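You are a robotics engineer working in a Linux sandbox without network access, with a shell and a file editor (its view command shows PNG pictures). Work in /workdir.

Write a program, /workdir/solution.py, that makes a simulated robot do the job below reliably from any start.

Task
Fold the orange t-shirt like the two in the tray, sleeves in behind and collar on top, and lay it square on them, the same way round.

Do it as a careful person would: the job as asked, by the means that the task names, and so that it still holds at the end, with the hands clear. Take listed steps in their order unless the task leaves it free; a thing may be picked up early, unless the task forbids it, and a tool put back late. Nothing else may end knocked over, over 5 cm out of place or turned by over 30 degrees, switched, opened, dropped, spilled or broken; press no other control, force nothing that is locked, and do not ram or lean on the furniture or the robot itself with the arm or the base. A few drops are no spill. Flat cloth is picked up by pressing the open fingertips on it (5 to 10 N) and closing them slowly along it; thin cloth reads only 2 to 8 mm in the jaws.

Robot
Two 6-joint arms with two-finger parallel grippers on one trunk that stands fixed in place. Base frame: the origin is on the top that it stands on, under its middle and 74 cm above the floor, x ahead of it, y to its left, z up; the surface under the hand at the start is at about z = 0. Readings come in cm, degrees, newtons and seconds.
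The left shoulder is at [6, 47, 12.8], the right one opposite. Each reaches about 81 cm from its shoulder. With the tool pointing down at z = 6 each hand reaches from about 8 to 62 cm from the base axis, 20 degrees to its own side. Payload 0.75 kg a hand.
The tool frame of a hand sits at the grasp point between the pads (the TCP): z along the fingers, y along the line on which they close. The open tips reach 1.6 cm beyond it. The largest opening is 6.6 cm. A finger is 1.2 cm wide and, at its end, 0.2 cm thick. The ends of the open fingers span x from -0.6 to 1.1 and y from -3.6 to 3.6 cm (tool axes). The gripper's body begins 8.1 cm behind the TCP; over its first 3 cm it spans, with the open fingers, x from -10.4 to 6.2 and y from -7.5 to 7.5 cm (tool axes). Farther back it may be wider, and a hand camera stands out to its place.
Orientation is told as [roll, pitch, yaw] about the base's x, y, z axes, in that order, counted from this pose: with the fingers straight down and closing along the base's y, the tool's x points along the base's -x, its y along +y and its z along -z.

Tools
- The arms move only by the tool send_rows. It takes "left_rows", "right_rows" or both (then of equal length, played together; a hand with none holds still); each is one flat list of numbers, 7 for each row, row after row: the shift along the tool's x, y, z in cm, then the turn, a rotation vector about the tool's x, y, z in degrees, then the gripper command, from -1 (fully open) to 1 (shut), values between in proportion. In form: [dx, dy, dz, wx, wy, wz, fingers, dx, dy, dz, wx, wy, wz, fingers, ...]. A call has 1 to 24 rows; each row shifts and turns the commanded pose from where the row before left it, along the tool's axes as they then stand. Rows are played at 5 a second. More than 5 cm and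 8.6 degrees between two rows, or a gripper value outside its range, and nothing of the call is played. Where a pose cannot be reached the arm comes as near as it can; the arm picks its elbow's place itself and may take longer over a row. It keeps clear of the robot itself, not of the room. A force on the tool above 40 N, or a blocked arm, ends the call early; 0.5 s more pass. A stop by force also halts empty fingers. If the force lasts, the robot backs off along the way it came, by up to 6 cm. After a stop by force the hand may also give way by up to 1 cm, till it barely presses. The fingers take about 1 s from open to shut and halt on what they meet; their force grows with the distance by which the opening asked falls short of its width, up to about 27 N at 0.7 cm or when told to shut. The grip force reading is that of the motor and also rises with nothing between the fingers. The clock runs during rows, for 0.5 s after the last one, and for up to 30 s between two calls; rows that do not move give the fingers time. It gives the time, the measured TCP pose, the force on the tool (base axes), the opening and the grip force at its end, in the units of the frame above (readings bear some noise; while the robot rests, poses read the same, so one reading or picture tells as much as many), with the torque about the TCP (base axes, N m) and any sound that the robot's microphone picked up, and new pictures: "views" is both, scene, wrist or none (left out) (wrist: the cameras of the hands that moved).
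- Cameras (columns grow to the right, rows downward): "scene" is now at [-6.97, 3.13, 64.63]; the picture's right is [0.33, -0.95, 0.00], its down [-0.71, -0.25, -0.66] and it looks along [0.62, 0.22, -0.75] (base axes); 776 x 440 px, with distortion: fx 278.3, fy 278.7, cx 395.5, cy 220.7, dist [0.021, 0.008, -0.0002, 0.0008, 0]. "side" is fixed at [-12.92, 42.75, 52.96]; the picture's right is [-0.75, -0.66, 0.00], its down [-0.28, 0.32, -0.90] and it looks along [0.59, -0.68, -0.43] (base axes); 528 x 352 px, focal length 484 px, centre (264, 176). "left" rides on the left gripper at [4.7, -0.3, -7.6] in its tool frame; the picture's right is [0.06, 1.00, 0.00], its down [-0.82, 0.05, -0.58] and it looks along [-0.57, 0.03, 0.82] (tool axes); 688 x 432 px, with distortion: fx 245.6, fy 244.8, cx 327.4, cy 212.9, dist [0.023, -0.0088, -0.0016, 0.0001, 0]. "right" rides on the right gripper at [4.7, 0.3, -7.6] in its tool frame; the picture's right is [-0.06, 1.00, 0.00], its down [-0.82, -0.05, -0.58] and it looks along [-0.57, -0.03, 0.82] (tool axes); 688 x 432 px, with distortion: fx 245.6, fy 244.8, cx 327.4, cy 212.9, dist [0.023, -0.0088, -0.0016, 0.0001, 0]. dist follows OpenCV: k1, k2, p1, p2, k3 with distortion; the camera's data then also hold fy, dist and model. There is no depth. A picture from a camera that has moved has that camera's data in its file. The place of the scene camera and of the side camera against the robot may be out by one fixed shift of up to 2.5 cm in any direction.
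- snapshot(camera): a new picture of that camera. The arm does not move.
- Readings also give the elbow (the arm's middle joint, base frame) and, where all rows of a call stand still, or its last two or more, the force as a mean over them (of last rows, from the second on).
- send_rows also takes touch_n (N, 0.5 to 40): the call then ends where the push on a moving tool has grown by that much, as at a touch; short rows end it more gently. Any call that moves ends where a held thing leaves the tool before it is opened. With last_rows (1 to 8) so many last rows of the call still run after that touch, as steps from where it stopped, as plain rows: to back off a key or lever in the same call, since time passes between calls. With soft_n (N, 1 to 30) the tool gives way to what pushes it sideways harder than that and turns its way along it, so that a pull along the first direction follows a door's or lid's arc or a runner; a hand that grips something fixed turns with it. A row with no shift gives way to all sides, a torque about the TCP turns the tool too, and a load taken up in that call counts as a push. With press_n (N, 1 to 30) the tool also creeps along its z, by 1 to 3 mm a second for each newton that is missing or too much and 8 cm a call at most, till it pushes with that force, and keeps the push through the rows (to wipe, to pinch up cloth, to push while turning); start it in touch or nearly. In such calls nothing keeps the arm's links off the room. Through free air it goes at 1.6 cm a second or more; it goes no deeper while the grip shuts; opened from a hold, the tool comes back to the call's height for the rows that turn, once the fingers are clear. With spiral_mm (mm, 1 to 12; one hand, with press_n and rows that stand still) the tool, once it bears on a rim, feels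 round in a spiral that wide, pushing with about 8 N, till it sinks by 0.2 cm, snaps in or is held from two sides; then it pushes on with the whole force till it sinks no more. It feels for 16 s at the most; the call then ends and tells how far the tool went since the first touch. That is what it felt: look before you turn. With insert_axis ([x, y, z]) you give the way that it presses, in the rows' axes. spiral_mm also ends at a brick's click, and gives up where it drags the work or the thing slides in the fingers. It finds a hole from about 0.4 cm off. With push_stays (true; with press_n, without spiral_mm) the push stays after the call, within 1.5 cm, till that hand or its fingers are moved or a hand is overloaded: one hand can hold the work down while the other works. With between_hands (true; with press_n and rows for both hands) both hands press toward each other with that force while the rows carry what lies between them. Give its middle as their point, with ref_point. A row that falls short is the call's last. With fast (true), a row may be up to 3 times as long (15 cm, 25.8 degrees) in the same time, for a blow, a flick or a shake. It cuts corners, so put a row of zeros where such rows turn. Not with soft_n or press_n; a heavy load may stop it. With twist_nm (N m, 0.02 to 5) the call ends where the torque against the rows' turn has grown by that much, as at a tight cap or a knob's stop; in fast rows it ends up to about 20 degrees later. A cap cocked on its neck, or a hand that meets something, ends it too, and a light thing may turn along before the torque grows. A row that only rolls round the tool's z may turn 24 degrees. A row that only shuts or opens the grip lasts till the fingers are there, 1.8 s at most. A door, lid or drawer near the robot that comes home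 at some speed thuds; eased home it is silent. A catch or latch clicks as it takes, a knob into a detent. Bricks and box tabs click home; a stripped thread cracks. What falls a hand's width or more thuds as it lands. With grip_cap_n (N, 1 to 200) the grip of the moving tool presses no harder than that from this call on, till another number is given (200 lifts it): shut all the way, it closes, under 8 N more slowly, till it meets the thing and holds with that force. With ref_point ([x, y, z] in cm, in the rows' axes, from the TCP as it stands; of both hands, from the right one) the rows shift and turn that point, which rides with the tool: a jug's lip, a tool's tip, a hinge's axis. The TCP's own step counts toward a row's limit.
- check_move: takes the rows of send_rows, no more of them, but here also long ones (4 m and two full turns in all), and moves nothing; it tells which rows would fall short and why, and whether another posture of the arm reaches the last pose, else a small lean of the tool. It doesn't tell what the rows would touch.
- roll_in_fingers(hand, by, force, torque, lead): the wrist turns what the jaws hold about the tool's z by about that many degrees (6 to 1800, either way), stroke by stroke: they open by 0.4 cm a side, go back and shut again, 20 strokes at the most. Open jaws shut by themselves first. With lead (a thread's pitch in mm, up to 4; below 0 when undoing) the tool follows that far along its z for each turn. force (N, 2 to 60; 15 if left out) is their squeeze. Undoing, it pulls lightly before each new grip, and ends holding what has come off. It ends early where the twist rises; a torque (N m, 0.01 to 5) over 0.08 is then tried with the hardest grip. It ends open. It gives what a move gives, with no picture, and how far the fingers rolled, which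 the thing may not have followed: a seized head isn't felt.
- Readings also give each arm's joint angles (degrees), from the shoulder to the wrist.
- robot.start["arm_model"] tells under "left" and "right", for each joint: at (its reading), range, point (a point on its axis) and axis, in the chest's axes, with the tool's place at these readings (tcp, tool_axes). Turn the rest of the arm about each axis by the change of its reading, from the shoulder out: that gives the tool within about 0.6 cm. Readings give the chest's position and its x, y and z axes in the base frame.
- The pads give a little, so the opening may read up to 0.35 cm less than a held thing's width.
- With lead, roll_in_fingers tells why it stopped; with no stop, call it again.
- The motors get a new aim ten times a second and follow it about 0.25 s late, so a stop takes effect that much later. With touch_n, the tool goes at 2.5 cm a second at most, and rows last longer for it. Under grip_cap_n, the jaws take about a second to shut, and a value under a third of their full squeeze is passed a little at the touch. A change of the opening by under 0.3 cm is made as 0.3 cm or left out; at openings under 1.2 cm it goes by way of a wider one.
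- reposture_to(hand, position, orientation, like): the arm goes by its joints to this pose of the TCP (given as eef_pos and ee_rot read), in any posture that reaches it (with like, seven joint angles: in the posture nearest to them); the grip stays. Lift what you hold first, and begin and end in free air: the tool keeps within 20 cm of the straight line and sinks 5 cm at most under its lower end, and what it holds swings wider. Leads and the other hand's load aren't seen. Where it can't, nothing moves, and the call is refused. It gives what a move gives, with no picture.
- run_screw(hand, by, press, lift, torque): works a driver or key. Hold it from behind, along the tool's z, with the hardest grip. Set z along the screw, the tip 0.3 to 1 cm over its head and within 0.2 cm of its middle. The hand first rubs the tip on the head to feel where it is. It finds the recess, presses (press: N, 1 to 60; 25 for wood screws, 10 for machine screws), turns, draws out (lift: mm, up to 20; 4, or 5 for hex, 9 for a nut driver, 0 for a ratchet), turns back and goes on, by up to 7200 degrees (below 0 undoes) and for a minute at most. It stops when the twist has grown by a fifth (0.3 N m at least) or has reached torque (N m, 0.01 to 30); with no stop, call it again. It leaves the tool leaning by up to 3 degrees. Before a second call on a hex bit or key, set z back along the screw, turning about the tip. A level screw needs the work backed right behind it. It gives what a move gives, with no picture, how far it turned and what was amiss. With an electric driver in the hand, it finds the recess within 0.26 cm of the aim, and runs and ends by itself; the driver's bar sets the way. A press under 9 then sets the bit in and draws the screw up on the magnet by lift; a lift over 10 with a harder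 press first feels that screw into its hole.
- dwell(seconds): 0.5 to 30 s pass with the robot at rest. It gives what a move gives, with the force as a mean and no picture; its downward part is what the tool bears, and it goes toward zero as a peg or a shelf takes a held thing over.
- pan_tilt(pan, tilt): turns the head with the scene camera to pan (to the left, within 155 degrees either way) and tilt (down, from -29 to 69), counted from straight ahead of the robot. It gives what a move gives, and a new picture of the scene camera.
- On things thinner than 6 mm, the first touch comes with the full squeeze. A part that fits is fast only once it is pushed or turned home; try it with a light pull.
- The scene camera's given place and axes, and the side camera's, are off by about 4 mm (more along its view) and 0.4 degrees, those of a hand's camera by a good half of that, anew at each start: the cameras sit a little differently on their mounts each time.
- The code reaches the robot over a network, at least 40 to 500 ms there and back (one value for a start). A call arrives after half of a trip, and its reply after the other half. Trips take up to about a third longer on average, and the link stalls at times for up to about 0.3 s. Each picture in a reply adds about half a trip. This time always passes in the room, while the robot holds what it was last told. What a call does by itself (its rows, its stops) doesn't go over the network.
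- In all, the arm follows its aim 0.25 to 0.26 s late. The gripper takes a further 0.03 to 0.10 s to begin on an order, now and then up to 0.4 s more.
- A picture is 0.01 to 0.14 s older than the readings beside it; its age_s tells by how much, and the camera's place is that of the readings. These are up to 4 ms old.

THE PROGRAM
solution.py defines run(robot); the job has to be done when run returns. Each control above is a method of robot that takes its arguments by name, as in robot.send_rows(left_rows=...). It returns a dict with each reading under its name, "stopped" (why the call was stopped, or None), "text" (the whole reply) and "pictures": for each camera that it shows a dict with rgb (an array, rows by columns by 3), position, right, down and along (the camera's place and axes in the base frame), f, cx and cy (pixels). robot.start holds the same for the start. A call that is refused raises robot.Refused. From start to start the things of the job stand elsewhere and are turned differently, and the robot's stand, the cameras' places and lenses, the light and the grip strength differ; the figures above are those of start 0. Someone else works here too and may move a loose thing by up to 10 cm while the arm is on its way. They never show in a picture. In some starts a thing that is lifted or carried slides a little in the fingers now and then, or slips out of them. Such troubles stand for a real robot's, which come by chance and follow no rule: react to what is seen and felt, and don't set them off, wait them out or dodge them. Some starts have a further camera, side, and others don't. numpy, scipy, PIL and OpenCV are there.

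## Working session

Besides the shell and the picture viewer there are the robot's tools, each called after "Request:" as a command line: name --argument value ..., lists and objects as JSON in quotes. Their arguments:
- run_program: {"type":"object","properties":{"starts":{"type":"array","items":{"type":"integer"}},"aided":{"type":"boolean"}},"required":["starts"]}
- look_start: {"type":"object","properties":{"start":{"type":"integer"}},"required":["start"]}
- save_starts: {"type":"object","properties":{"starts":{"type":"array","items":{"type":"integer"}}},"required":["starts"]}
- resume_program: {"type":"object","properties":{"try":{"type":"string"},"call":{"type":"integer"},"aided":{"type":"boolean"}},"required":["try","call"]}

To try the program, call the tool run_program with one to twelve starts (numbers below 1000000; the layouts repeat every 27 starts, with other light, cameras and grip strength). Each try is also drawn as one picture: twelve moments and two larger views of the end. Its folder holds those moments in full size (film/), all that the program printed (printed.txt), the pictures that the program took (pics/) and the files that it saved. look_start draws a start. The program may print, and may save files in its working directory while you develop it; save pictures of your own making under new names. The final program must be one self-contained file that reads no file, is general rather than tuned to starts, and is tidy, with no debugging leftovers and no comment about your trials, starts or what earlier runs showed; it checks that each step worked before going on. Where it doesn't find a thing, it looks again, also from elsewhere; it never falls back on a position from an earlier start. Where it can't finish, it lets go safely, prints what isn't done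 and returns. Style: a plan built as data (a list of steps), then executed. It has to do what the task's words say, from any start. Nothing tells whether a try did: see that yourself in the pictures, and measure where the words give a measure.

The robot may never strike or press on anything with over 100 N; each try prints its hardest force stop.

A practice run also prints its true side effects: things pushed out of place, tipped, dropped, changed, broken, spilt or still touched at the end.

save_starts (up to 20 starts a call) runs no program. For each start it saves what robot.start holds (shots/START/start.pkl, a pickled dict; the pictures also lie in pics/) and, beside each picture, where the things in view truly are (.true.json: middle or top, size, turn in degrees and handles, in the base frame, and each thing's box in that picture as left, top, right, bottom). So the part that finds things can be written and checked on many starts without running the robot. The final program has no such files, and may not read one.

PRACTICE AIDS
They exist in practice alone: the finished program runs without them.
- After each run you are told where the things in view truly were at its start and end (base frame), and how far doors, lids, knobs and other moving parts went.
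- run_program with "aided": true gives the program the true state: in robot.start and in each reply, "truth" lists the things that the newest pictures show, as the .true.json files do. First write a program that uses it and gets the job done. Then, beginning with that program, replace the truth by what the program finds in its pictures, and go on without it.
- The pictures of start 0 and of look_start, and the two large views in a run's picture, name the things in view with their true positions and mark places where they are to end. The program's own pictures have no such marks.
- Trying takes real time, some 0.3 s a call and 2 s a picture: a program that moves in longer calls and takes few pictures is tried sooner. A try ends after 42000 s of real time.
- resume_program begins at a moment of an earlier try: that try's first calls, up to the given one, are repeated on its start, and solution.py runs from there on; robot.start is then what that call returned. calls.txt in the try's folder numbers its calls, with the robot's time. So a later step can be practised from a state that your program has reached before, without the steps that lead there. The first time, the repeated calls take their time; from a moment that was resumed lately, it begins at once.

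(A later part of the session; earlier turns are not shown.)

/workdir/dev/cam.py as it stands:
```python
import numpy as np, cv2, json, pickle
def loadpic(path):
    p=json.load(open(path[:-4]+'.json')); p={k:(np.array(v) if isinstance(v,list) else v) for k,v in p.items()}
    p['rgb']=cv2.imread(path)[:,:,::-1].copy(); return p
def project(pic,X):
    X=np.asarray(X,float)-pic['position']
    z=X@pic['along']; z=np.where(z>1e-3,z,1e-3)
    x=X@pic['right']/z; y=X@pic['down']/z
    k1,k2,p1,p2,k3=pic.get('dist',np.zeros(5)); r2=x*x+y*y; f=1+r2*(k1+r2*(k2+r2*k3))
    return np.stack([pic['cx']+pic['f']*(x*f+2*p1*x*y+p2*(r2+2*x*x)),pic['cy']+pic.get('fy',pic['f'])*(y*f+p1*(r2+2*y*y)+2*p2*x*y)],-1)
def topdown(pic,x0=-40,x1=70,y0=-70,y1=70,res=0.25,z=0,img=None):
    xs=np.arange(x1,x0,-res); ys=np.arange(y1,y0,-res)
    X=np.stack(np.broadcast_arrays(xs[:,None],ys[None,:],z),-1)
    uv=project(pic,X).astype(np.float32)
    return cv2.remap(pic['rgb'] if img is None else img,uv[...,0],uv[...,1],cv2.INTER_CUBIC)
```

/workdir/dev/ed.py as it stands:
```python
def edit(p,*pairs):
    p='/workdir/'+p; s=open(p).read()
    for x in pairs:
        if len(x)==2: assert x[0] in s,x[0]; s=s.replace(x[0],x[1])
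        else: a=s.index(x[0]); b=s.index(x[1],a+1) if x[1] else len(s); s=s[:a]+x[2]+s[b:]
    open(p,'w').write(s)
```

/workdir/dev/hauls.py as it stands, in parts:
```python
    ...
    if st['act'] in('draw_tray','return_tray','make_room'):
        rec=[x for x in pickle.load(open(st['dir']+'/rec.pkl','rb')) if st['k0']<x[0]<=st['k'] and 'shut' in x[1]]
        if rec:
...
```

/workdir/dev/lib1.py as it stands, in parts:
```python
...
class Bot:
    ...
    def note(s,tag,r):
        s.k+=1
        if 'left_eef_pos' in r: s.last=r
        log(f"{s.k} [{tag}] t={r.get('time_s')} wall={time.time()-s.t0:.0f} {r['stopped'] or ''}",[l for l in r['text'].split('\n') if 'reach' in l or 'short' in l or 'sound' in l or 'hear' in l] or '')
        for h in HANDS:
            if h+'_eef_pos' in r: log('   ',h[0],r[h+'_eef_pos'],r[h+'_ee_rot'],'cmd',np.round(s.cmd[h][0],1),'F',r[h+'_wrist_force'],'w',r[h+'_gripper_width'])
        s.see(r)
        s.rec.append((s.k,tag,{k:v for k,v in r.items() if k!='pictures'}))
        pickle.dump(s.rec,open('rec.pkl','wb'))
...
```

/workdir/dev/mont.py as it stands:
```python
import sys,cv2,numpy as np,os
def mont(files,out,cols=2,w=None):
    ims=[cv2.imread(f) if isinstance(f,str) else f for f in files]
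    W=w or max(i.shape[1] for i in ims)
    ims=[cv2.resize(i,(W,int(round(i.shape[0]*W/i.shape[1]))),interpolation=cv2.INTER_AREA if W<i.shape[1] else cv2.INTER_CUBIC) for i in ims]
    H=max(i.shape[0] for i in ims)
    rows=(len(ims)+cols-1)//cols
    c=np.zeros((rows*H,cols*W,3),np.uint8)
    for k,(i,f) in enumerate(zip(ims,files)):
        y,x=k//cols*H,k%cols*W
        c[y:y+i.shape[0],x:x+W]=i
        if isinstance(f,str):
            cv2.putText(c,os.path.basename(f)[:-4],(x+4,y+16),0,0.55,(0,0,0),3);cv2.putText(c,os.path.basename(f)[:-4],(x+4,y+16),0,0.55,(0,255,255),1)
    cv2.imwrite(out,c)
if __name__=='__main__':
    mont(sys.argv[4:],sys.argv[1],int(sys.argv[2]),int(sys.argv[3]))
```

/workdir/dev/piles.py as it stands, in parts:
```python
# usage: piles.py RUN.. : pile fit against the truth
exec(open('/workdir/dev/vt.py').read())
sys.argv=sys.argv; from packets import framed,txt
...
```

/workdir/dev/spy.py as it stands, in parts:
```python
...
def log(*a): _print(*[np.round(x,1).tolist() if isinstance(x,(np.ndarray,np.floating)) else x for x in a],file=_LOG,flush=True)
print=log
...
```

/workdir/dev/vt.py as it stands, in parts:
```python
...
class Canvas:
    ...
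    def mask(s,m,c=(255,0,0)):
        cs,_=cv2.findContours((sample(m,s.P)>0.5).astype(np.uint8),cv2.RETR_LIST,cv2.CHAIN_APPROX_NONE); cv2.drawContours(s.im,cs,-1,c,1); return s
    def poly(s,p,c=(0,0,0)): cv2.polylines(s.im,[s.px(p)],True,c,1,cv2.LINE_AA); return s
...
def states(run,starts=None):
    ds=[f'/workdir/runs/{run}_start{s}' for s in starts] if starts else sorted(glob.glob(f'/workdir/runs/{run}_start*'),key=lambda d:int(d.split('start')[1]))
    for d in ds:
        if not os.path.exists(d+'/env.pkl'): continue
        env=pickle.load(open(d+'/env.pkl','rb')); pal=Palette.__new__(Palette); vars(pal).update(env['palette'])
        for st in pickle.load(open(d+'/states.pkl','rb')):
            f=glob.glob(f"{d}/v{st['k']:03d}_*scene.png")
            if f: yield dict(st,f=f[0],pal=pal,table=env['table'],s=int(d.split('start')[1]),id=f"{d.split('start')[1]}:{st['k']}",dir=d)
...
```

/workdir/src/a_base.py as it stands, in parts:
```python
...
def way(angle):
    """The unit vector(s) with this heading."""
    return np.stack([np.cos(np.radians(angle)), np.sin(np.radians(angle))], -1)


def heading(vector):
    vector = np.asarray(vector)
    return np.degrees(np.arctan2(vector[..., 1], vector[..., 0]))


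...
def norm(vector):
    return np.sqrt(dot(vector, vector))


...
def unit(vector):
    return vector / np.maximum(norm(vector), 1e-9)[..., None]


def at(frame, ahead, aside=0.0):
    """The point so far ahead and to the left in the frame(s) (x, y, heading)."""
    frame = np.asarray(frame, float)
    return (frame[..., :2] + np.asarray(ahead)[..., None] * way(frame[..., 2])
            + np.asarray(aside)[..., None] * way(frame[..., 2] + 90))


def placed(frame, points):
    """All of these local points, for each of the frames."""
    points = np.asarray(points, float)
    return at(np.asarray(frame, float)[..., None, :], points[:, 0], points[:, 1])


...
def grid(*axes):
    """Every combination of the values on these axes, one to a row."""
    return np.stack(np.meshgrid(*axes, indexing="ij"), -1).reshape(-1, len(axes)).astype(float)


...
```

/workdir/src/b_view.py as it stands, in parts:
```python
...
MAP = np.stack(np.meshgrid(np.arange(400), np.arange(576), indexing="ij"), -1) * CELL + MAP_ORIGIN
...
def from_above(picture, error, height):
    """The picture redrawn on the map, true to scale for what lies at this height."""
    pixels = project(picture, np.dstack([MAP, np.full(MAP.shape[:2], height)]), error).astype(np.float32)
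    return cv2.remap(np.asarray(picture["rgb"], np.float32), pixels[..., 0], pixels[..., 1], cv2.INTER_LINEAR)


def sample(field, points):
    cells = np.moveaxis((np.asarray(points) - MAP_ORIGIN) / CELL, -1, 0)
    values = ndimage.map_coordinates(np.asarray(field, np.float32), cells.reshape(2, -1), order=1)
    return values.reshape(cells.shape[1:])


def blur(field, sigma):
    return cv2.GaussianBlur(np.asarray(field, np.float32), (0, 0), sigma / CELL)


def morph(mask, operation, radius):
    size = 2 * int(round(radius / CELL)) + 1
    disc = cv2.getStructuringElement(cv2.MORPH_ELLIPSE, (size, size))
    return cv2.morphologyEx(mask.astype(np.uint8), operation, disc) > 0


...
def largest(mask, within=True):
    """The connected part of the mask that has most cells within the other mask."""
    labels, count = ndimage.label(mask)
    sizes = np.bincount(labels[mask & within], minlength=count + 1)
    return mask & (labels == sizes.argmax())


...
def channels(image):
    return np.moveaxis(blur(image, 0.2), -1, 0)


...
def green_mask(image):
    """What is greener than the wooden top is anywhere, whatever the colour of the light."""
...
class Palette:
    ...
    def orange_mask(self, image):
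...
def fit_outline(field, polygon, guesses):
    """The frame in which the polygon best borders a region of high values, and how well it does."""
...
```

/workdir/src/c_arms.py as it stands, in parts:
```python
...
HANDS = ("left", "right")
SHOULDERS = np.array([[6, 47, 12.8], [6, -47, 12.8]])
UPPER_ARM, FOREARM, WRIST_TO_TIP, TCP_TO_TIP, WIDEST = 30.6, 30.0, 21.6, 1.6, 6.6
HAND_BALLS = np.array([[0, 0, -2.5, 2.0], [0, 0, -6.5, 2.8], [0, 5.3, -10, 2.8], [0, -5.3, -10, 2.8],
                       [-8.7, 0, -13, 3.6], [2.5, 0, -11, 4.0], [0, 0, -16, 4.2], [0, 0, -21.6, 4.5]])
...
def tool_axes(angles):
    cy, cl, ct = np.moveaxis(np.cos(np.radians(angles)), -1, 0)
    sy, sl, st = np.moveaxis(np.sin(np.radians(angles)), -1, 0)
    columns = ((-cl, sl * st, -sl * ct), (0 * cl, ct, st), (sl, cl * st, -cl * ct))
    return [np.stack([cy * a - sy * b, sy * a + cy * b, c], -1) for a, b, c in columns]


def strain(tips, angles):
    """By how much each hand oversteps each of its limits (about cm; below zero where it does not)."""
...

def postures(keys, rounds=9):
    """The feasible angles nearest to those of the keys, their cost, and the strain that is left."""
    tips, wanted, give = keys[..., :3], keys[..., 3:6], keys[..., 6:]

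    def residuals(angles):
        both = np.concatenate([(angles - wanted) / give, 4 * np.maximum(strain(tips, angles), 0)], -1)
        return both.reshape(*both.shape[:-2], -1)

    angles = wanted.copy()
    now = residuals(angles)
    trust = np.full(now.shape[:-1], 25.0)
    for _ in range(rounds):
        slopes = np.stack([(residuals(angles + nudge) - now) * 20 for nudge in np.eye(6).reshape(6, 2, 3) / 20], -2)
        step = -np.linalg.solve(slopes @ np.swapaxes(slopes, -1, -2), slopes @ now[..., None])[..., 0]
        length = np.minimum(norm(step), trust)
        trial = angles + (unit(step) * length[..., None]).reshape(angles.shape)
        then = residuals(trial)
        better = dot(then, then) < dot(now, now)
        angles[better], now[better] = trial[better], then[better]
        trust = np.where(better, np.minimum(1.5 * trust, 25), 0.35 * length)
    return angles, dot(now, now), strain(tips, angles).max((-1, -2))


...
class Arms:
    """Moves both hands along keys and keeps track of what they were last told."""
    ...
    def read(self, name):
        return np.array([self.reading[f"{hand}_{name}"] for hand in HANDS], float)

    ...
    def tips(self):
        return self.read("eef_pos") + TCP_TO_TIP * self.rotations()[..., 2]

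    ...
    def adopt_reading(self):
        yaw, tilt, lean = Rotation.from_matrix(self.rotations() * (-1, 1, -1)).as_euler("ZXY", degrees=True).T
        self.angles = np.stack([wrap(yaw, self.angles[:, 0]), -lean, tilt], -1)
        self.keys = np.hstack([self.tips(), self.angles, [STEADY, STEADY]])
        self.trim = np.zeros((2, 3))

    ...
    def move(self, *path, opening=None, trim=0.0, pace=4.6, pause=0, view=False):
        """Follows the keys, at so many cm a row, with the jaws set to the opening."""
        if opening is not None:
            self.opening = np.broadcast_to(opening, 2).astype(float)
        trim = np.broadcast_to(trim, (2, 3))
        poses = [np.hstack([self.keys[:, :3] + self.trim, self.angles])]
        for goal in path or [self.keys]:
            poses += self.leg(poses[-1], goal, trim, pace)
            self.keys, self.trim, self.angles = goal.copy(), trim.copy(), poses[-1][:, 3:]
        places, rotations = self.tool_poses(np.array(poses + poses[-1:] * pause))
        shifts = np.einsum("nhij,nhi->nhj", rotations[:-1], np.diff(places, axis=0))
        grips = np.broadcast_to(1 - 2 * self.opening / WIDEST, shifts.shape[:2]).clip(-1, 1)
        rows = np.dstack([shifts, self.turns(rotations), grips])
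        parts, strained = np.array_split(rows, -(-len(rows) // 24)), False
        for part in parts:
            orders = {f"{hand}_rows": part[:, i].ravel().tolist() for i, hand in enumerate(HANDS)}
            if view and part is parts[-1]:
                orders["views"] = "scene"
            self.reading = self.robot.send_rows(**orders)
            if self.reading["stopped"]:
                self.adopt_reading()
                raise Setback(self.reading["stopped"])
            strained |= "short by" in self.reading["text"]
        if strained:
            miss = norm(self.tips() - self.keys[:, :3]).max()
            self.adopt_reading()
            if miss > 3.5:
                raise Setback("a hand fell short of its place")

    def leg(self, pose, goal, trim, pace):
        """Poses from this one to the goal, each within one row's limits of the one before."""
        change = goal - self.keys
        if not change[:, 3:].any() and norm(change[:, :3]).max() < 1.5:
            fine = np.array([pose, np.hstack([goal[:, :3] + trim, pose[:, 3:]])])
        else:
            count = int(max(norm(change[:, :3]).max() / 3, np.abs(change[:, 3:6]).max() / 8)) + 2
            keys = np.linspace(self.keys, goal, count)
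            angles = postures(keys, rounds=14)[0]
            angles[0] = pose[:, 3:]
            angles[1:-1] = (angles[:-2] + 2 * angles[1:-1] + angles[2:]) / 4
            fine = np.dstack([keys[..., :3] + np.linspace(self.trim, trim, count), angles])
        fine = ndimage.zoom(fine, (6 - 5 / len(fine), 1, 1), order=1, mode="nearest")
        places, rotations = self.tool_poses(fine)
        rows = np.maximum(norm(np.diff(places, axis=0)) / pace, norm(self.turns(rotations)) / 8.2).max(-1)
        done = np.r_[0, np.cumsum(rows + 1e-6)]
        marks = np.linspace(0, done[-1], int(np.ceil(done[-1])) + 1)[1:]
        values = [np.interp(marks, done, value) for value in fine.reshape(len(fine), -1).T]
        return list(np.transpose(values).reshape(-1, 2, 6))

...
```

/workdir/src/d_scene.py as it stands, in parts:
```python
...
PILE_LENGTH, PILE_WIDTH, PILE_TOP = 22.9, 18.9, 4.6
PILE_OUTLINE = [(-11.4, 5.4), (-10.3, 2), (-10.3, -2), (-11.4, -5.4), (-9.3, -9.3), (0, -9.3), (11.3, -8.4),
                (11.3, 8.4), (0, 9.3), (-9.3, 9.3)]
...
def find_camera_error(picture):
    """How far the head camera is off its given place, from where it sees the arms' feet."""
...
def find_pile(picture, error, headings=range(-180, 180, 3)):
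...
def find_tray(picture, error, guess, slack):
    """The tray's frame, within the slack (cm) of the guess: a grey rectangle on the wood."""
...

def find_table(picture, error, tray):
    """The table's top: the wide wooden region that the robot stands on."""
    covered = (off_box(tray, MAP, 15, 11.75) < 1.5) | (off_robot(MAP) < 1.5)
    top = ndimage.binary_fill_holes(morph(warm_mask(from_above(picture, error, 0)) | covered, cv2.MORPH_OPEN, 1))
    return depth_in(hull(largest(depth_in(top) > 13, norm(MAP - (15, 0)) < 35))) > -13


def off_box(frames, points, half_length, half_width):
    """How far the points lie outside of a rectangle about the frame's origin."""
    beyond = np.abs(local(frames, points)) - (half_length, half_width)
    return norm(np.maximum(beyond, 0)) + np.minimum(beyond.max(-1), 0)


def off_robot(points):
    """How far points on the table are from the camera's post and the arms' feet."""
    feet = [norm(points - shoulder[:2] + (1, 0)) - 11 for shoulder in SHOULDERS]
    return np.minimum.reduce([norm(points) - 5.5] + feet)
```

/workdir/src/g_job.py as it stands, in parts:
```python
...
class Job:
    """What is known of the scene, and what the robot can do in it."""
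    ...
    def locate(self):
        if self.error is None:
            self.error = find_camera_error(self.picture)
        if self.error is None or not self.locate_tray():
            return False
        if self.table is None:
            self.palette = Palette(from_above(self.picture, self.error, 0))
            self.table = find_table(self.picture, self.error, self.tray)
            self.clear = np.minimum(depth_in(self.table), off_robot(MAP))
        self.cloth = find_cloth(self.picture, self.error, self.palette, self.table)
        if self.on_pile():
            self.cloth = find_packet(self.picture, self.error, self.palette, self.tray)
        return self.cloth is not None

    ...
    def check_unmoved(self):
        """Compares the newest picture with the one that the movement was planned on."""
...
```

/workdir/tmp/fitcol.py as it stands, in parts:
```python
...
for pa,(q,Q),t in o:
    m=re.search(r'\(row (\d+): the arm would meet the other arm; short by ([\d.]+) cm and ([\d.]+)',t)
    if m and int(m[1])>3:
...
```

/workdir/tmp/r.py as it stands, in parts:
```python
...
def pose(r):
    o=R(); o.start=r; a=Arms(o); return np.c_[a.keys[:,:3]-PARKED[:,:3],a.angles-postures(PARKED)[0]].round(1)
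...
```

```bash
cd /workdir && cat > tmp/x.py <<'E'
exec(open('/workdir/dev/vt.py').read())
np.set_printoptions(precision=1,suppress=True,sign=' ',floatmode='fixed',linewidth=200)
ok=[]
def balls(tips,angles):
    x,y,z=tool_axes(angles); wrist=tips-WRIST_TO_TIP*z-SHOULDERS
    stretch, radius, bearing = norm(wrist), norm(wrist[..., :2]), heading(wrist)
    cosine = (UPPER_ARM ** 2 + stretch ** 2 - FOREARM ** 2) / (2 * UPPER_ARM * stretch)
    rise = np.arctan2(wrist[..., 2], radius) + np.arccos(np.clip(cosine, -1, 0.97))
    elbow = UPPER_ARM * np.concatenate([np.cos(rise)[..., None] * way(bearing), np.sin(rise)[..., None]], -1)
    forearm = unit(wrist - elbow)
    b = tips[..., None, :] + HAND_BALLS[:, :3] @ np.stack([x, y, z], -2)
    return np.concatenate([b,(wrist + SHOULDERS)[..., None, :] - np.array([[7.0], [14.0]]) * forearm[..., None, :]],-2)
for d in sorted(glob.glob('/workdir/runs/02[3-9]_*')+glob.glob('/workdir/runs/032_*')):
    if not os.path.exists(d+'/rec.pkl'): continue
    for k,tag,r in pickle.load(open(d+'/rec.pkl','rb')):
        if 'left_eef_pos' not in r or 'right_eef_pos' not in r: continue
        a=Arms.__new__(Arms); a.reading=r; a.angles=np.array([[-90,0,0],[90,0,0.]]); a.adopt_reading(); s=strain(a.keys[:,:3],a.keys[:,3:6])
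        if 'would meet' in r['text']:
            l=[l for l in r['text'].split('\n') if 'short by' in l][0]; h=l.split()[0]; i=HANDS.index(h); b=balls(a.keys[:,:3],a.keys[:,3:6])[i]
            print(d[14:],k,h,l[l.index('(')+1:-1][:70],s[i,7].round(1)); print('    r',norm(b[:,:2]),'z',b[:,2])
        elif s[:,7].max()>-1: ok.append(round(s[:,7].max(),1))
print(sorted(map(float,ok)))
E
python3 tmp/x.py
```

```text
025_start12 11 right row 13: the arm would meet the robot's body; short by 1.0 cm and 1.0 d 1.3
    r [  7.9   9.0   8.7  13.6  18.6   8.4  12.0  13.8  13.9  16.8] z [  6.9  10.6  14.0  13.9  13.7  15.7  19.5  24.8  27.3  29.8]
025_start12 15 right row 13: the arm would meet the robot's body; short by 1.7 cm and 2.0 d 1.3
    r [  7.8   9.0   8.7  13.6  18.6   8.5  12.1  14.0  14.0  16.8] z [  6.9  10.6  13.9  13.8  13.5  15.7  19.4  24.7  27.2  29.7]
025_start12 19 right row 13: the arm would meet the robot's body; short by 1.7 cm and 2.0 d 1.4
    r [  7.6   8.8   8.6  13.4  18.5   8.3  11.9  13.8  13.8  16.6] z [  7.0  10.7  14.0  13.9  13.6  15.8  19.5  24.8  27.2  29.7]
025_start12 23 right row 14: the arm would meet the robot's body; short by 1.5 cm and 2.0 d 1.3
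    r [  7.9   9.1   8.7  13.6  18.6   8.5  12.1  13.9  14.0  16.8] z [  6.8  10.6  13.8  13.8  13.4  15.7  19.4  24.6  27.1  29.7]
025_start12 27 right row 13: the arm would meet the robot's body; short by 1.7 cm and 2.0 d 1.4
    r [  7.7   8.9   8.6  13.5  18.5   8.4  11.9  13.8  13.9  16.8] z [  7.0  10.7  14.1  13.9  13.7  15.8  19.6  24.8  27.3  29.8]
025_start12 31 right row 13: the arm would meet the robot's body; short by 1.7 cm and 2.0 d 1.5
    r [  7.6   8.8   8.5  13.3  18.4   8.2  11.8  13.6  13.7  16.6] z [  7.0  10.8  14.1  14.0  13.7  15.9  19.6  24.9  27.3  29.8]
025_start12 35 right row 13: the arm would meet the robot's body; short by 1.6 cm and 2.0 d 1.2
    r [  7.9   9.1   8.7  13.7  18.7   8.5  12.1  14.0  14.1  16.9] z [  6.8  10.6  13.9  13.8  13.4  15.7  19.4  24.6  27.2  29.7]
025_start12 39 right row 13: the arm would meet the robot's body; short by 1.7 cm and 2.0 d 1.2
    r [  7.9   9.0   8.6  13.6  18.6   8.5  12.0  13.9  14.0  16.9] z [  7.0  10.7  14.0  14.0  13.6  15.8  19.6  24.8  27.3  29.8]
025_start12 43 right row 13: the arm would meet the robot's body; short by 1.7 cm and 2.0 d 1.5
    r [  7.7   8.8   8.6  13.4  18.5   8.3  11.9  13.7  13.8  16.6] z [  6.9  10.7  14.0  13.9  13.6  15.8  19.5  24.8  27.2  29.7]
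025_start12 47 right row 13: the arm would meet the robot's body; short by 1.6 cm and 2.0 d 1.2
    r [  7.9   9.1   8.7  13.7  18.7   8.6  12.1  14.0  14.0  16.9] z [  6.9  10.6  13.9  13.8  13.5  15.7  19.4  24.6  27.2  29.7]
025_start12 51 right row 13: the arm would meet the robot's body; short by 1.5 cm and 2.0 d 1.5
    r [  7.7   8.8   8.5  13.4  18.4   8.3  11.8  13.7  13.8  16.7] z [  6.9  10.7  14.0  13.9  13.6  15.8  19.5  24.7  27.2  29.8]
025_start12 55 right row 13: the arm would meet the robot's body; short by 1.7 cm and 2.0 d 1.4
    r [  7.7   8.9   8.6  13.5  18.5   8.3  11.9  13.8  13.8  16.7] z [  7.0  10.8  14.1  14.0  13.7  15.9  19.6  24.8  27.3  29.8]
025_start12 59 right row 13: the arm would meet the robot's body; short by 1.7 cm and 2.0 d 1.4
    r [  7.8   8.9   8.6  13.5  18.5   8.4  11.9  13.8  13.9  16.8] z [  7.0  10.7  14.0  13.9  13.6  15.8  19.6  24.8  27.3  29.8]
025_start12 63 right row 13: the arm would meet the robot's body; short by 1.6 cm and 2.0 d 1.3
    r [  7.8   8.9   8.6  13.5  18.5   8.4  12.0  13.9  14.0  16.8] z [  7.0  10.7  14.0  13.9  13.5  15.8  19.5  24.7  27.2  29.8]
025_start12 67 right row 13: the arm would meet the robot's body; short by 1.7 cm and 2.0 d 1.3
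    r [  7.8   9.0   8.8  13.5  18.7   8.5  12.0  13.9  13.9  16.7] z [  7.0  10.7  14.0  13.9  13.6  15.8  19.6  24.8  27.3  29.7]
025_start7 65 left row 3: the arm would meet the robot's body; short by 0.4 cm and 7.0 de 4.9
    r [ 12.5  11.6  10.7  13.3  18.7   8.4  10.2   9.9   3.6   4.8] z [  3.6   7.3  12.1   8.9  15.4  10.8  16.0  21.2  22.4  23.6]
028_start17 57 left row 8: the arm would meet the robot's body; short by 0.2 cm and 7.0 de 6.4
    r [ 20.6  18.4  15.4  19.1  22.0  14.1  13.8  11.9   4.9   2.1] z [ 10.8  13.8  17.9  14.9  23.9  15.6  20.9  25.1  25.3  25.5]
028_start23 38 left row 4: the arm would meet the robot's body; short by 0.3 cm and 7.0 de 4.3
    r [ 18.4  16.7  13.2  18.6  20.7  13.1  12.9  10.8   4.4   4.2] z [  4.7   8.2  11.2  11.4  18.0  10.9  16.5  21.5  22.3  23.1]
028_start37 8 left row 9: the arm would meet the robot's body; short by 2.3 cm and 5.0 de -7.7
    r [ 18.0  18.3  14.7  23.3  15.3  20.4  19.8  21.2  23.4  26.8] z [ 40.5  44.0  46.3  47.9  53.7  46.8  52.4  57.3  53.5  49.7]
028_start37 9 left row 1: the arm would meet the robot's body; short by 1.3 cm and 6.0 de -7.6
    r [ 18.2  18.4  14.6  23.3  15.2  20.3  19.6  20.8  23.3  26.9] z [ 39.9  43.4  45.6  47.4  53.1  46.2  51.7  56.6  53.0  49.5]
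028_start37 43 left row 3: the arm would meet the robot's body; short by 0.3 cm and 7.0 de 4.0
    r [ 18.3  16.7  13.4  18.5  21.0  13.0  13.0  11.0   4.8   4.5] z [  3.6   7.1  10.2  10.3  16.9  10.0  15.6  20.6  21.5  22.5]
028_start39 87 left row 1: the arm would meet the robot's body; short by 2.3 cm and 0.0 de 0.8
    r [  8.7  10.0  15.8   8.8   9.1  13.5  14.9  18.2  22.6  27.0] z [  4.5   7.4   9.9  10.0  18.1   8.9  14.3  18.3  23.8  29.2]
032_start64 19 left row 2: the arm would meet the robot's body; short by 0.5 cm and 4.0 de 3.5
    r [  9.1   9.4  14.0   7.3   5.7  12.0  11.2  12.8  17.6  22.6] z [  3.3   6.9  11.0   9.1  16.2   9.9  15.4  20.5  25.1  29.8]
032_start64 30 left row 2: the arm would meet the robot's body; short by 0.3 cm and 2.0 de 3.4
    r [  8.8   9.1  13.7   6.9   5.6  11.6  10.8  12.3  17.3  22.4] z [  3.9   7.5  11.6   9.7  16.8  10.6  16.1  21.1  25.6  30.1]
032_start64 40 left row 5: the arm would meet the robot's body; short by 0.3 cm and 3.0 de 4.7
    r [ 17.9  16.1  13.9  16.9  20.7  12.0  12.1   9.9   3.8   5.1] z [  6.0   9.5  13.1  12.0  19.3  12.2  17.8  22.6  23.6  24.6]
[-1.0, -1.0, -0.9, -0.9, -0.9, -0.8, -0.8, -0.8, -0.8, -0.8, -0.8, -0.8, -0.8, -0.7, -0.7, -0.6, -0.6, -0.6, -0.6, -0.6, -0.6, -0.5, -0.5, -0.5, -0.5, -0.4, -0.4, -0.4, -0.4, -0.4, -0.4, -0.4, -0.4, -0.3, -0.3, -0.3, -0.3, -0.3, -0.3, -0.3, -0.2, -0.2, -0.2, -0.2, -0.2, -0.2, -0.2, -0.2, -0.2, -0.2, -0.2, -0.2, -0.2, -0.1, -0.1, -0.1, -0.1, -0.1, -0.1, -0.1, -0.1, -0.1, -0.1, -0.1, -0.1, -0.1, -0.1, -0.1, -0.1, -0.1, -0.1, -0.1, -0.1, -0.1, -0.1, -0.1, -0.1, -0.1, -0.1, -0.1, -0.1, -0.1, -0.1, -0.1, -0.1, -0.1, -0.1, -0.1, 0.0, 0.0, -0.0, -0.0, -0.0, -0.0, -0.0, -0.0, 0.0, 0.0, -0.0, -0.0, -0.0, 0.0, -0.0, -0.0, 0.0, -0.0, 0.0, -0.0, -0.0, 0.0, -0.0, -0.0, 0.0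, -0.0, -0.0, 0.1, 0.1, 0.1, 0.1, 0.1, 0.1, 0.1, 0.1, 0.1, 0.1, 0.1, 0.1, 0.1, 0.1, 0.1, 0.1, 0.1, 0.1, 0.1, 0.1, 0.1, 0.1, 0.1, 0.1, 0.2, 0.2, 0.2, 0.2, 0.2, 0.2, 0.2, 0.2, 0.2, 0.2, 0.2, 0.2, 0.2, 0.2, 0.2, 0.2, 0.2, 0.3, 0.3, 0.3, 0.3, 0.3, 0.3, 0.3, 0.3, 0.3, 0.3, 0.3, 0.3, 0.3, 0.3, 0.3, 0.3, 0.3, 0.3, 0.3, 0.3, 0.3, 0.3, 0.3, 0.3, 0.3, 0.3, 0.3, 0.3, 0.3, 0.3, 0.3, 0.3, 0.3, 0.3, 0.3, 0.3, 0.3, 0.3, 0.3, 0.3, 0.3, 0.3, 0.4, 0.4, 0.4, 0.4, 0.4, 0.4, 0.4, 0.4, 0.4, 0.4, 0.4, 0.4, 0.4, 0.4, 0.4, 0.4, 0.4, 0.4, 0.4, 0.4, 0.4, 0.4, 0.4, 0.4, 0.4, 0.4, 0.4, 0.4, 0.4, 0.4, 0.4, 0.4, 0.4, 0.4, 0.4, 0.4, 0.4, 0.4, 0.4, 0.4, 0.4, 0.4, 0.4, 0.4, 0.5, 0.5, 0.5, 0.5, 0.5, 0.5, 0.5, 0.5, 0.5, 0.5, 0.5, 0.5, 0.5, 0.5, 0.5, 0.5, 0.5, 0.5, 0.5, 0.5, 0.5, 0.5, 0.5, 0.5, 0.5, 0.5, 0.5, 0.5, 0.5, 0.5, 0.5, 0.5, 0.5, 0.5, 0.5, 0.5, 0.5, 0.5, 0.5, 0.5, 0.5, 0.5, 0.5, 0.5, 0.5, 0.5, 0.5, 0.5, 0.5, 0.5, 0.5, 0.5, 0.5, 0.6, 0.6, 0.6, 0.6, 0.6, 0.6, 0.6, 0.6, 0.6, 0.6, 0.6, 0.6, 0.6, 0.6, 0.6, 0.6, 0.6, 0.6, 0.6, 0.6, 0.6, 0.6, 0.6, 0.6, 0.6, 0.6, 0.6, 0.6, 0.6, 0.6, 0.6, 0.6, 0.6, 0.6, 0.6, 0.6, 0.6, 0.7, 0.7, 0.7, 0.7, 0.7, 0.7, 0.7, 0.7, 0.7, 0.7, 0.7, 0.7, 0.7, 0.7, 0.7, 0.7, 0.7, 0.7, 0.7, 0.7, 0.7, 0.7, 0.7, 0.7, 0.7, 0.7, 0.7, 0.7, 0.7, 0.7, 0.7, 0.7, 0.7, 0.7, 0.7, 0.7, 0.7, 0.7, 0.7, 0.7, 0.7, 0.7, 0.7, 0.7, 0.7, 0.8, 0.8, 0.8, 0.8, 0.8, 0.8, 0.8, 0.8, 0.8, 0.8, 0.8, 0.9, 0.9, 0.9, 0.9, 0.9, 0.9, 0.9, 0.9, 0.9, 0.9, 0.9, 0.9, 0.9, 1.0, 1.0, 1.0, 1.0, 1.0, 1.0, 1.0, 1.0, 1.0, 1.0, 1.0, 1.0, 1.0, 1.0, 1.1, 1.1, 1.1, 1.1, 1.2, 1.2, 1.2, 1.2, 1.2, 1.2, 1.2, 1.2, 1.3, 1.3, 1.3, 1.3, 1.3, 1.3, 1.3, 1.3, 1.3, 1.3, 1.3, 1.3, 1.3, 1.3, 1.3, 1.3, 1.3, 1.3, 1.3, 1.3, 1.3, 1.3, 1.3, 1.4, 1.4, 1.4, 1.4, 1.4, 1.4, 1.4, 1.4, 1.4, 1.4, 1.4, 1.4, 1.5, 1.5, 1.5, 1.5, 1.5, 1.5, 1.6, 1.6, 1.7, 1.7, 1.7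, 1.7, 1.7, 1.7, 1.7, 1.7, 1.8, 1.8, 1.8, 1.8, 1.8, 1.8, 1.8, 1.9, 1.9, 1.9, 1.9, 1.9, 1.9, 1.9, 2.0, 2.0, 2.0, 2.0, 2.0, 2.0, 2.0, 2.1, 2.1, 2.1, 2.8, 3.5, 3.5, 3.7, 4.0, 4.2, 4.3, 4.8, 4.9, 5.2, 5.4]
```

```bash
cd /workdir && python3 - <<'E'
import sys; sys.path.insert(0,'dev')
from ed import edit
edit('src/c_arms.py',('def postures(keys, rounds=9):','def postures(keys, rounds=9, guess=None):'),
("    angles = wanted.copy()\n","    angles = np.array(wanted if guess is None else guess)\n"),
("            count = int(max(norm(change","            angles = postures(keys, rounds=14)[0]",'''            ends, costs, _ = postures(np.array([goal, goal]), 16, guess=[pose[:, 3:], goal[:, 3:6]])
            end = ends[np.argmin(costs + (0, 3))]
            count = int(max(norm(change[:, :3]).max() / 3, np.abs(end - pose[:, 3:]).max() / 8)) + 2
            keys = np.linspace(self.keys, goal, count)
            keys[..., 3:6] = np.linspace(pose[:, 3:], end, count)
'''))
E
cat > dev/alarms.py <<'E'
exec(open('/workdir/dev/vt.py').read())
ims=[]
for run in sys.argv[1:]:
  prev=None
  for st in states(run):
    if prev and prev['s']==st['s']:
        f=glob.glob(f"{st['dir']}/v{st['k0']+1:03d}_*scene.png")+glob.glob(f"{st['dir']}/v{st['k0']+2:03d}_*scene.png")
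        f=[x for x in f if 'pinch' in x or 'slide_tray' in x]
        if f:
            j=Job.__new__(Job); j.error=prev['error']; j.picture=loadpic(prev['f']); j.palette=st['pal']; j.table=st['table']; j.alarmed=False; j.tray=prev['tray']
            j.arms=Arms.__new__(Arms); j.arms.reading={'pictures':{'scene':loadpic(f[0])}}
            try: j.check_unmoved()
            except Setback as e:
                print(st['id'],st['act'],e)
                if len(ims)<8:
                  for p in (j.picture,loadpic(f[0])):
                    im=from_above(p,j.error,2); ims.append(Canvas(im,-20,65,-65,65,3,st['id']).mask(j.palette.orange_mask(im)).mask(green_mask(im),(0,0,255)).mask(j.table,(0,0,0)).im)
    prev=st
if ims: mont(ims,'/workdir/tmp/m.png',4)
E
python3 dev/alarms.py 028 032
```

```text
23:55 draw_tray the tray seems to have been moved
55:6 open_out the shirt seems to have been moved
61:6 open_out the shirt seems to have been moved
61:16 open_out the shirt seems to have been moved
61:19 spread the shirt seems to have been moved
61:22 spread the shirt seems to have been moved
61:26 open_out the shirt seems to have been moved
61:29 spread the shirt seems to have been moved
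61:38 spread the shirt seems to have been moved
61:42 fold_half the shirt seems to have been moved
61:50 fold_half the shirt seems to have been moved
61:54 draw_tray the shirt seems to have been moved
61:61 draw_tray the shirt seems to have been moved
61:65 fold_sides the shirt seems to have been moved
61:83 fold_sides the shirt seems to have been moved
61:87 return_tray the shirt seems to have been moved
61:94 return_tray the shirt seems to have been moved
```

View /workdir/tmp/m.png

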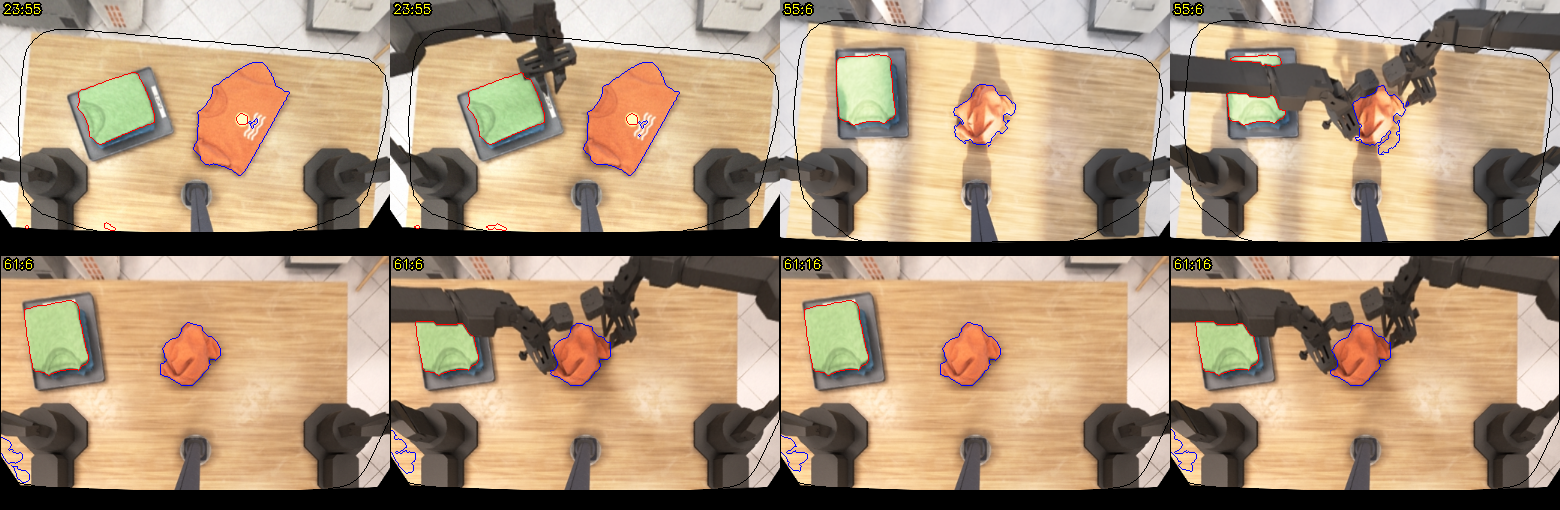

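```bash
cd /workdir && python3 - <<'E'
import sys; sys.path.insert(0,'dev')
from ed import edit
edit('src/d_scene.py',('def find_table(picture','def off_box','''def find_table(picture, error):
    """The table's top: what lies within the three straight edges at which the wood's colour ends."""
    red, _, blue = channels(from_above(picture, error, 0))
    wooden = blur((red - blue) / (red + 20), 0.4)
    turns, distances = np.arange(-25, 25.1, 1), np.arange(42, 72, 0.5)
    edges = ((0, np.arange(-36, 37, 2), 42), (90, -np.arange(20, 46), 48), (-90, np.arange(20, 46), 48))
    steps = []
    for direction, along, nearest in edges:
        frames = grid([0], [0], turns + direction)[:, None, None]
        inner, outer = (sample(wooden, at(frames, distances[:, None] + side, along)) for side in (-1, 1))
        steps.append(np.percentile(inner - outer, 40, axis=-1) * (distances >= nearest))
    best = np.argmax((3, 1, 1) @ np.max(steps, -1))
    top = np.ones(MAP.shape[:2], bool)
    for (direction, _, _), step in zip(edges, np.array(steps)[:, best]):
        if step.max() > 0.06:
            top &= MAP @ way(turns[best] + direction) < distances[step.argmax()]
    return top


'''))
edit('src/g_job.py',('find_table(self.picture, self.error, self.tray)','find_table(self.picture, self.error)'))
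E
cat > dev/firsts.py <<'E'
def firsts():
    seen={}
    for d in sorted(glob.glob('/workdir/shots/*')): seen[int(d.split('/')[-1])]=d+'/pics/000_scene.png'
    for d in sorted(glob.glob('/workdir/runs/0[2-9]*_start*')):
        s=int(d.split('start')[1]); f=glob.glob(d+'/v002_attempt.look_scene.png')
        if f and os.path.exists(d+'/states.pkl'): seen[s]=f[0]
    return sorted(seen.items())
E
cat > tmp/x.py <<'E'
exec(open('/workdir/dev/vt.py').read()); exec(open('/workdir/dev/firsts.py').read())
ims=[]
for s,f in firsts():
    if 27<=s<54 or s>=63: continue
    p=loadpic(f); e=find_camera_error(p); e=np.zeros(6) if e is None else e
    ims.append(Canvas(from_above(p,e,0),-20,75,-72,72,1.7,str(s)).mask(find_table(p,e),(255,0,0)).im)
mont(ims,'/workdir/tmp/m.png',7)
E
python3 tmp/x.py
```

```text
(no output)
```

View /workdir/tmp/m.png

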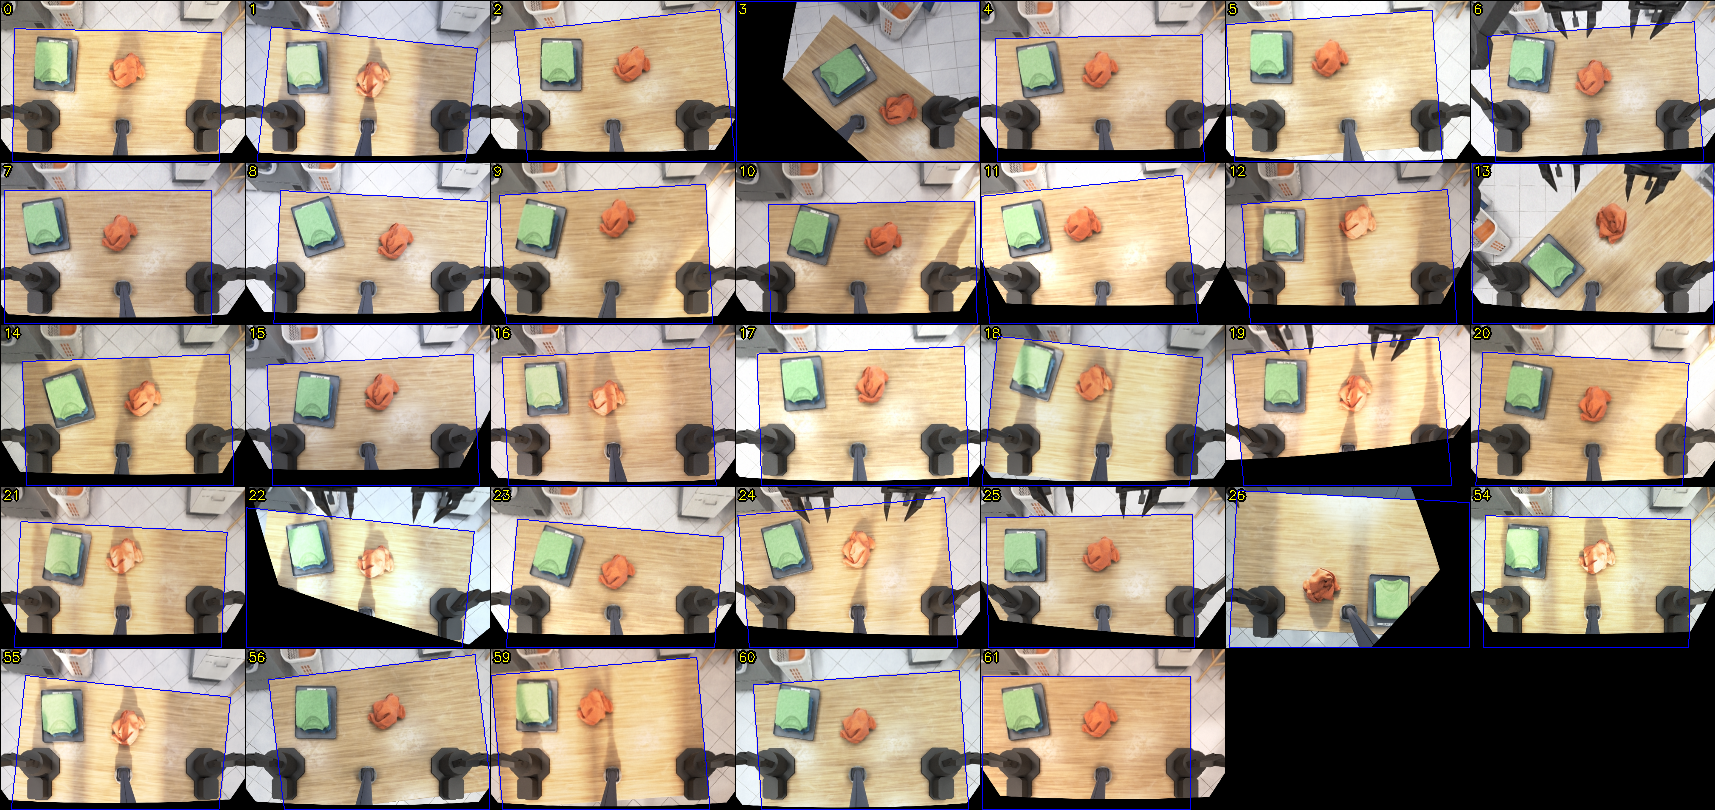

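```bash
cd /workdir && python3 - <<'E'
import sys; sys.path.insert(0,'dev')
from ed import edit
edit('src/d_scene.py',('def find_table(picture','def off_box','''def find_table(picture, error, tray):
    """The table's top: the rectangle about the robot at whose edges the wood's colour ends."""
    red, _, blue = channels(from_above(picture, error, 0))
    wooden = blur((red - blue) / (red + 20), 0.4)
    seen = morph((red > 90) & (off_box(tray, MAP, 15, 11.75) > 1), cv2.MORPH_ERODE, 0.5)
    wooden = np.clip(wooden / np.median(wooden[seen & (norm(MAP) < 30)]), 0, 1)
    turns, distances, along = np.arange(90), np.arange(10, 85, 0.5), np.arange(-50, 51, 2)
    frames = grid([0], [0], range(360))[:, None, None]
    points = at(frames, distances[:, None], along)
    values, valid = sample(wooden, points), sample(seen, points) > 0.9
    valid = valid[:, :-4] & valid[:, 4:]
    steps = ((values[:, :-4] - values[:, 4:]) * valid).sum(-1) / (valid.sum(-1) + 10)
    turn = turns[(steps.max(-1) ** 2).reshape(4, 90).sum(0).argmax()]
    top = np.ones(seen.shape, bool)
    for direction in range(turn, 360, 90):
        if steps[direction].max() > 0.12:
            top &= MAP @ way(direction) < distances[2:][steps[direction].argmax()]
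    return top


'''))
edit('src/g_job.py',('find_table(self.picture, self.error)','find_table(self.picture, self.error, self.tray)'))
E
cat > tmp/x.py <<'E'
exec(open('/workdir/dev/vt.py').read()); exec(open('/workdir/dev/firsts.py').read())
ims=[]
for s,f in firsts():
    p=loadpic(f); e=find_camera_error(p); e=np.zeros(6) if e is None else e
    P=find_pile(p,e); T=find_tray(p,e,P,3.2)
    if T is None: print(s,'no tray'); T=P
    t=time.time(); m=find_table(p,e,T); t=time.time()-t
    ims.append(Canvas(from_above(p,e,0),-20,75,-72,72,1.3,str(s)).mask(m,(255,0,0)).poly(placed(P,PILE_OUTLINE),(0,0,255)).im)
mont(ims,'/workdir/tmp/m.png',9); print(t)
E
python3 tmp/x.py
```

```text
0.19144964218139648
```

View /workdir/tmp/m.png

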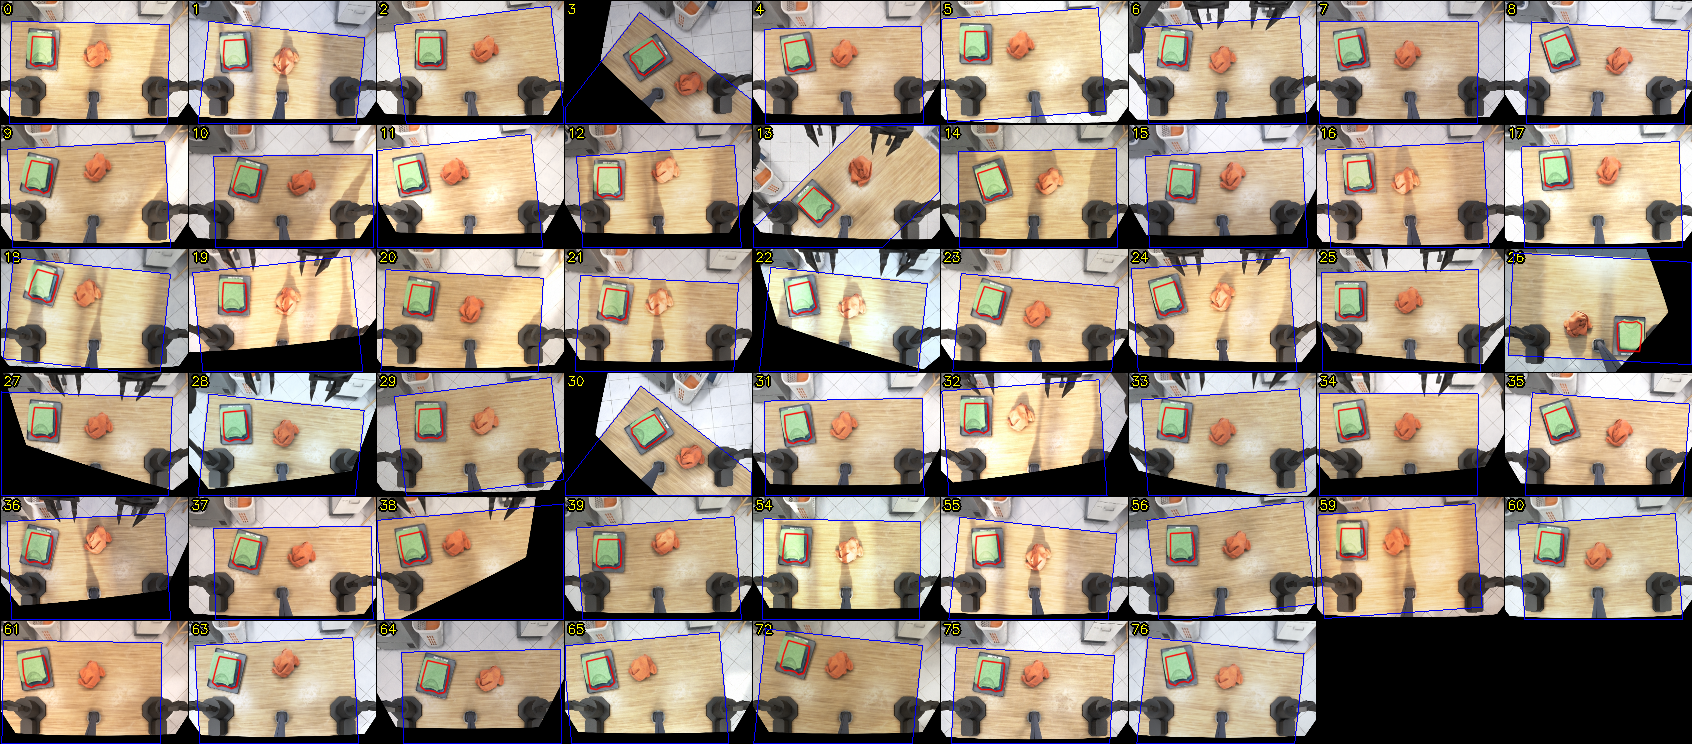

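```bash
cd /workdir && cat > tmp/x.py <<'E'
exec(open('/workdir/dev/vt.py').read()); exec(open('/workdir/dev/firsts.py').read())
out=[]
for s,f in firsts():
    p=loadpic(f); e=find_camera_error(p)
    if e is None: continue
    im=from_above(p,e,PILE_TOP-.5); green=ndimage.binary_fill_holes(largest(green_mask(im))); P=find_pile(p,e)
    q=[fit_outline(blur(green,.3),PILE_OUTLINE,P+(0,0,a)+grid((-.5,0,.5),(-.5,0,.5),(-3,0,3)))[1] for a in (0,180)]
    g=np.log(im[...,0]+10); tex=np.maximum(blur(g,0.9)-blur(g,0.3),0)
    t=[sample(tex,placed(P+(0,0,a),grid(np.arange(-8.5,-3,.5),np.arange(-5,5.1,.5)))).mean() for a in (0,180)]
    out.append(f"{s}: {P[2]:.0f} {q[0]:.2f} {q[0]-q[1]:.2f} {t[0]/t[1]:.1f}")
print(' | '.join(out))
E
python3 tmp/x.py
```

```text
0: -3 0.84 0.09 2.9 | 1: 4 0.81 0.09 4.0 | 2: 1 0.83 0.10 3.7 | 4: 11 0.80 0.09 3.7 | 5: 1 0.83 0.08 3.9 | 6: -6 0.82 0.09 3.6 | 7: 11 0.82 0.10 4.2 | 8: 20 0.82 0.12 4.3 | 9: -11 0.82 0.08 4.3 | 10: -13 0.83 0.10 3.3 | 11: 13 0.84 0.11 4.9 | 12: -0 0.82 0.10 4.3 | 13: 47 0.84 0.17 2.7 | 14: 19 0.85 0.12 3.7 | 15: -5 0.79 0.09 3.7 | 16: 6 0.84 0.10 3.5 | 17: 7 0.84 0.10 4.2 | 18: -16 0.81 0.05 5.5 | 19: -0 0.85 0.11 3.6 | 20: -9 0.84 0.10 3.2 | 21: -9 0.83 0.11 2.6 | 23: -15 0.84 0.11 3.7 | 24: 17 0.84 0.09 4.0 | 25: 2 0.80 0.09 4.0 | 26: -181 0.71 0.11 3.3 | 28: 4 0.80 0.08 4.2 | 29: 1 0.83 0.09 3.3 | 31: 11 0.81 0.10 4.0 | 32: 1 0.82 0.09 2.8 | 33: -6 0.84 0.10 3.6 | 34: 10 0.83 0.10 4.6 | 35: 20 0.84 0.12 4.4 | 36: -11 0.79 0.06 2.9 | 37: -13 0.82 0.10 3.5 | 39: -0 0.85 0.11 3.0 | 54: -3 0.83 0.09 5.2 | 55: 4 0.84 0.11 5.1 | 56: 1 0.84 0.10 3.7 | 59: 1 0.80 0.07 10.5 | 60: -6 0.82 0.11 4.0 | 61: 11 0.84 0.10 4.0 | 63: -11 0.81 0.08 4.0 | 64: -13 0.82 0.10 3.6 | 65: 13 0.84 0.09 3.5 | 72: -16 0.82 0.06 3.6 | 75: -9 0.83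 0.10 3.3 | 76: 11 0.83 0.09 4.0
```

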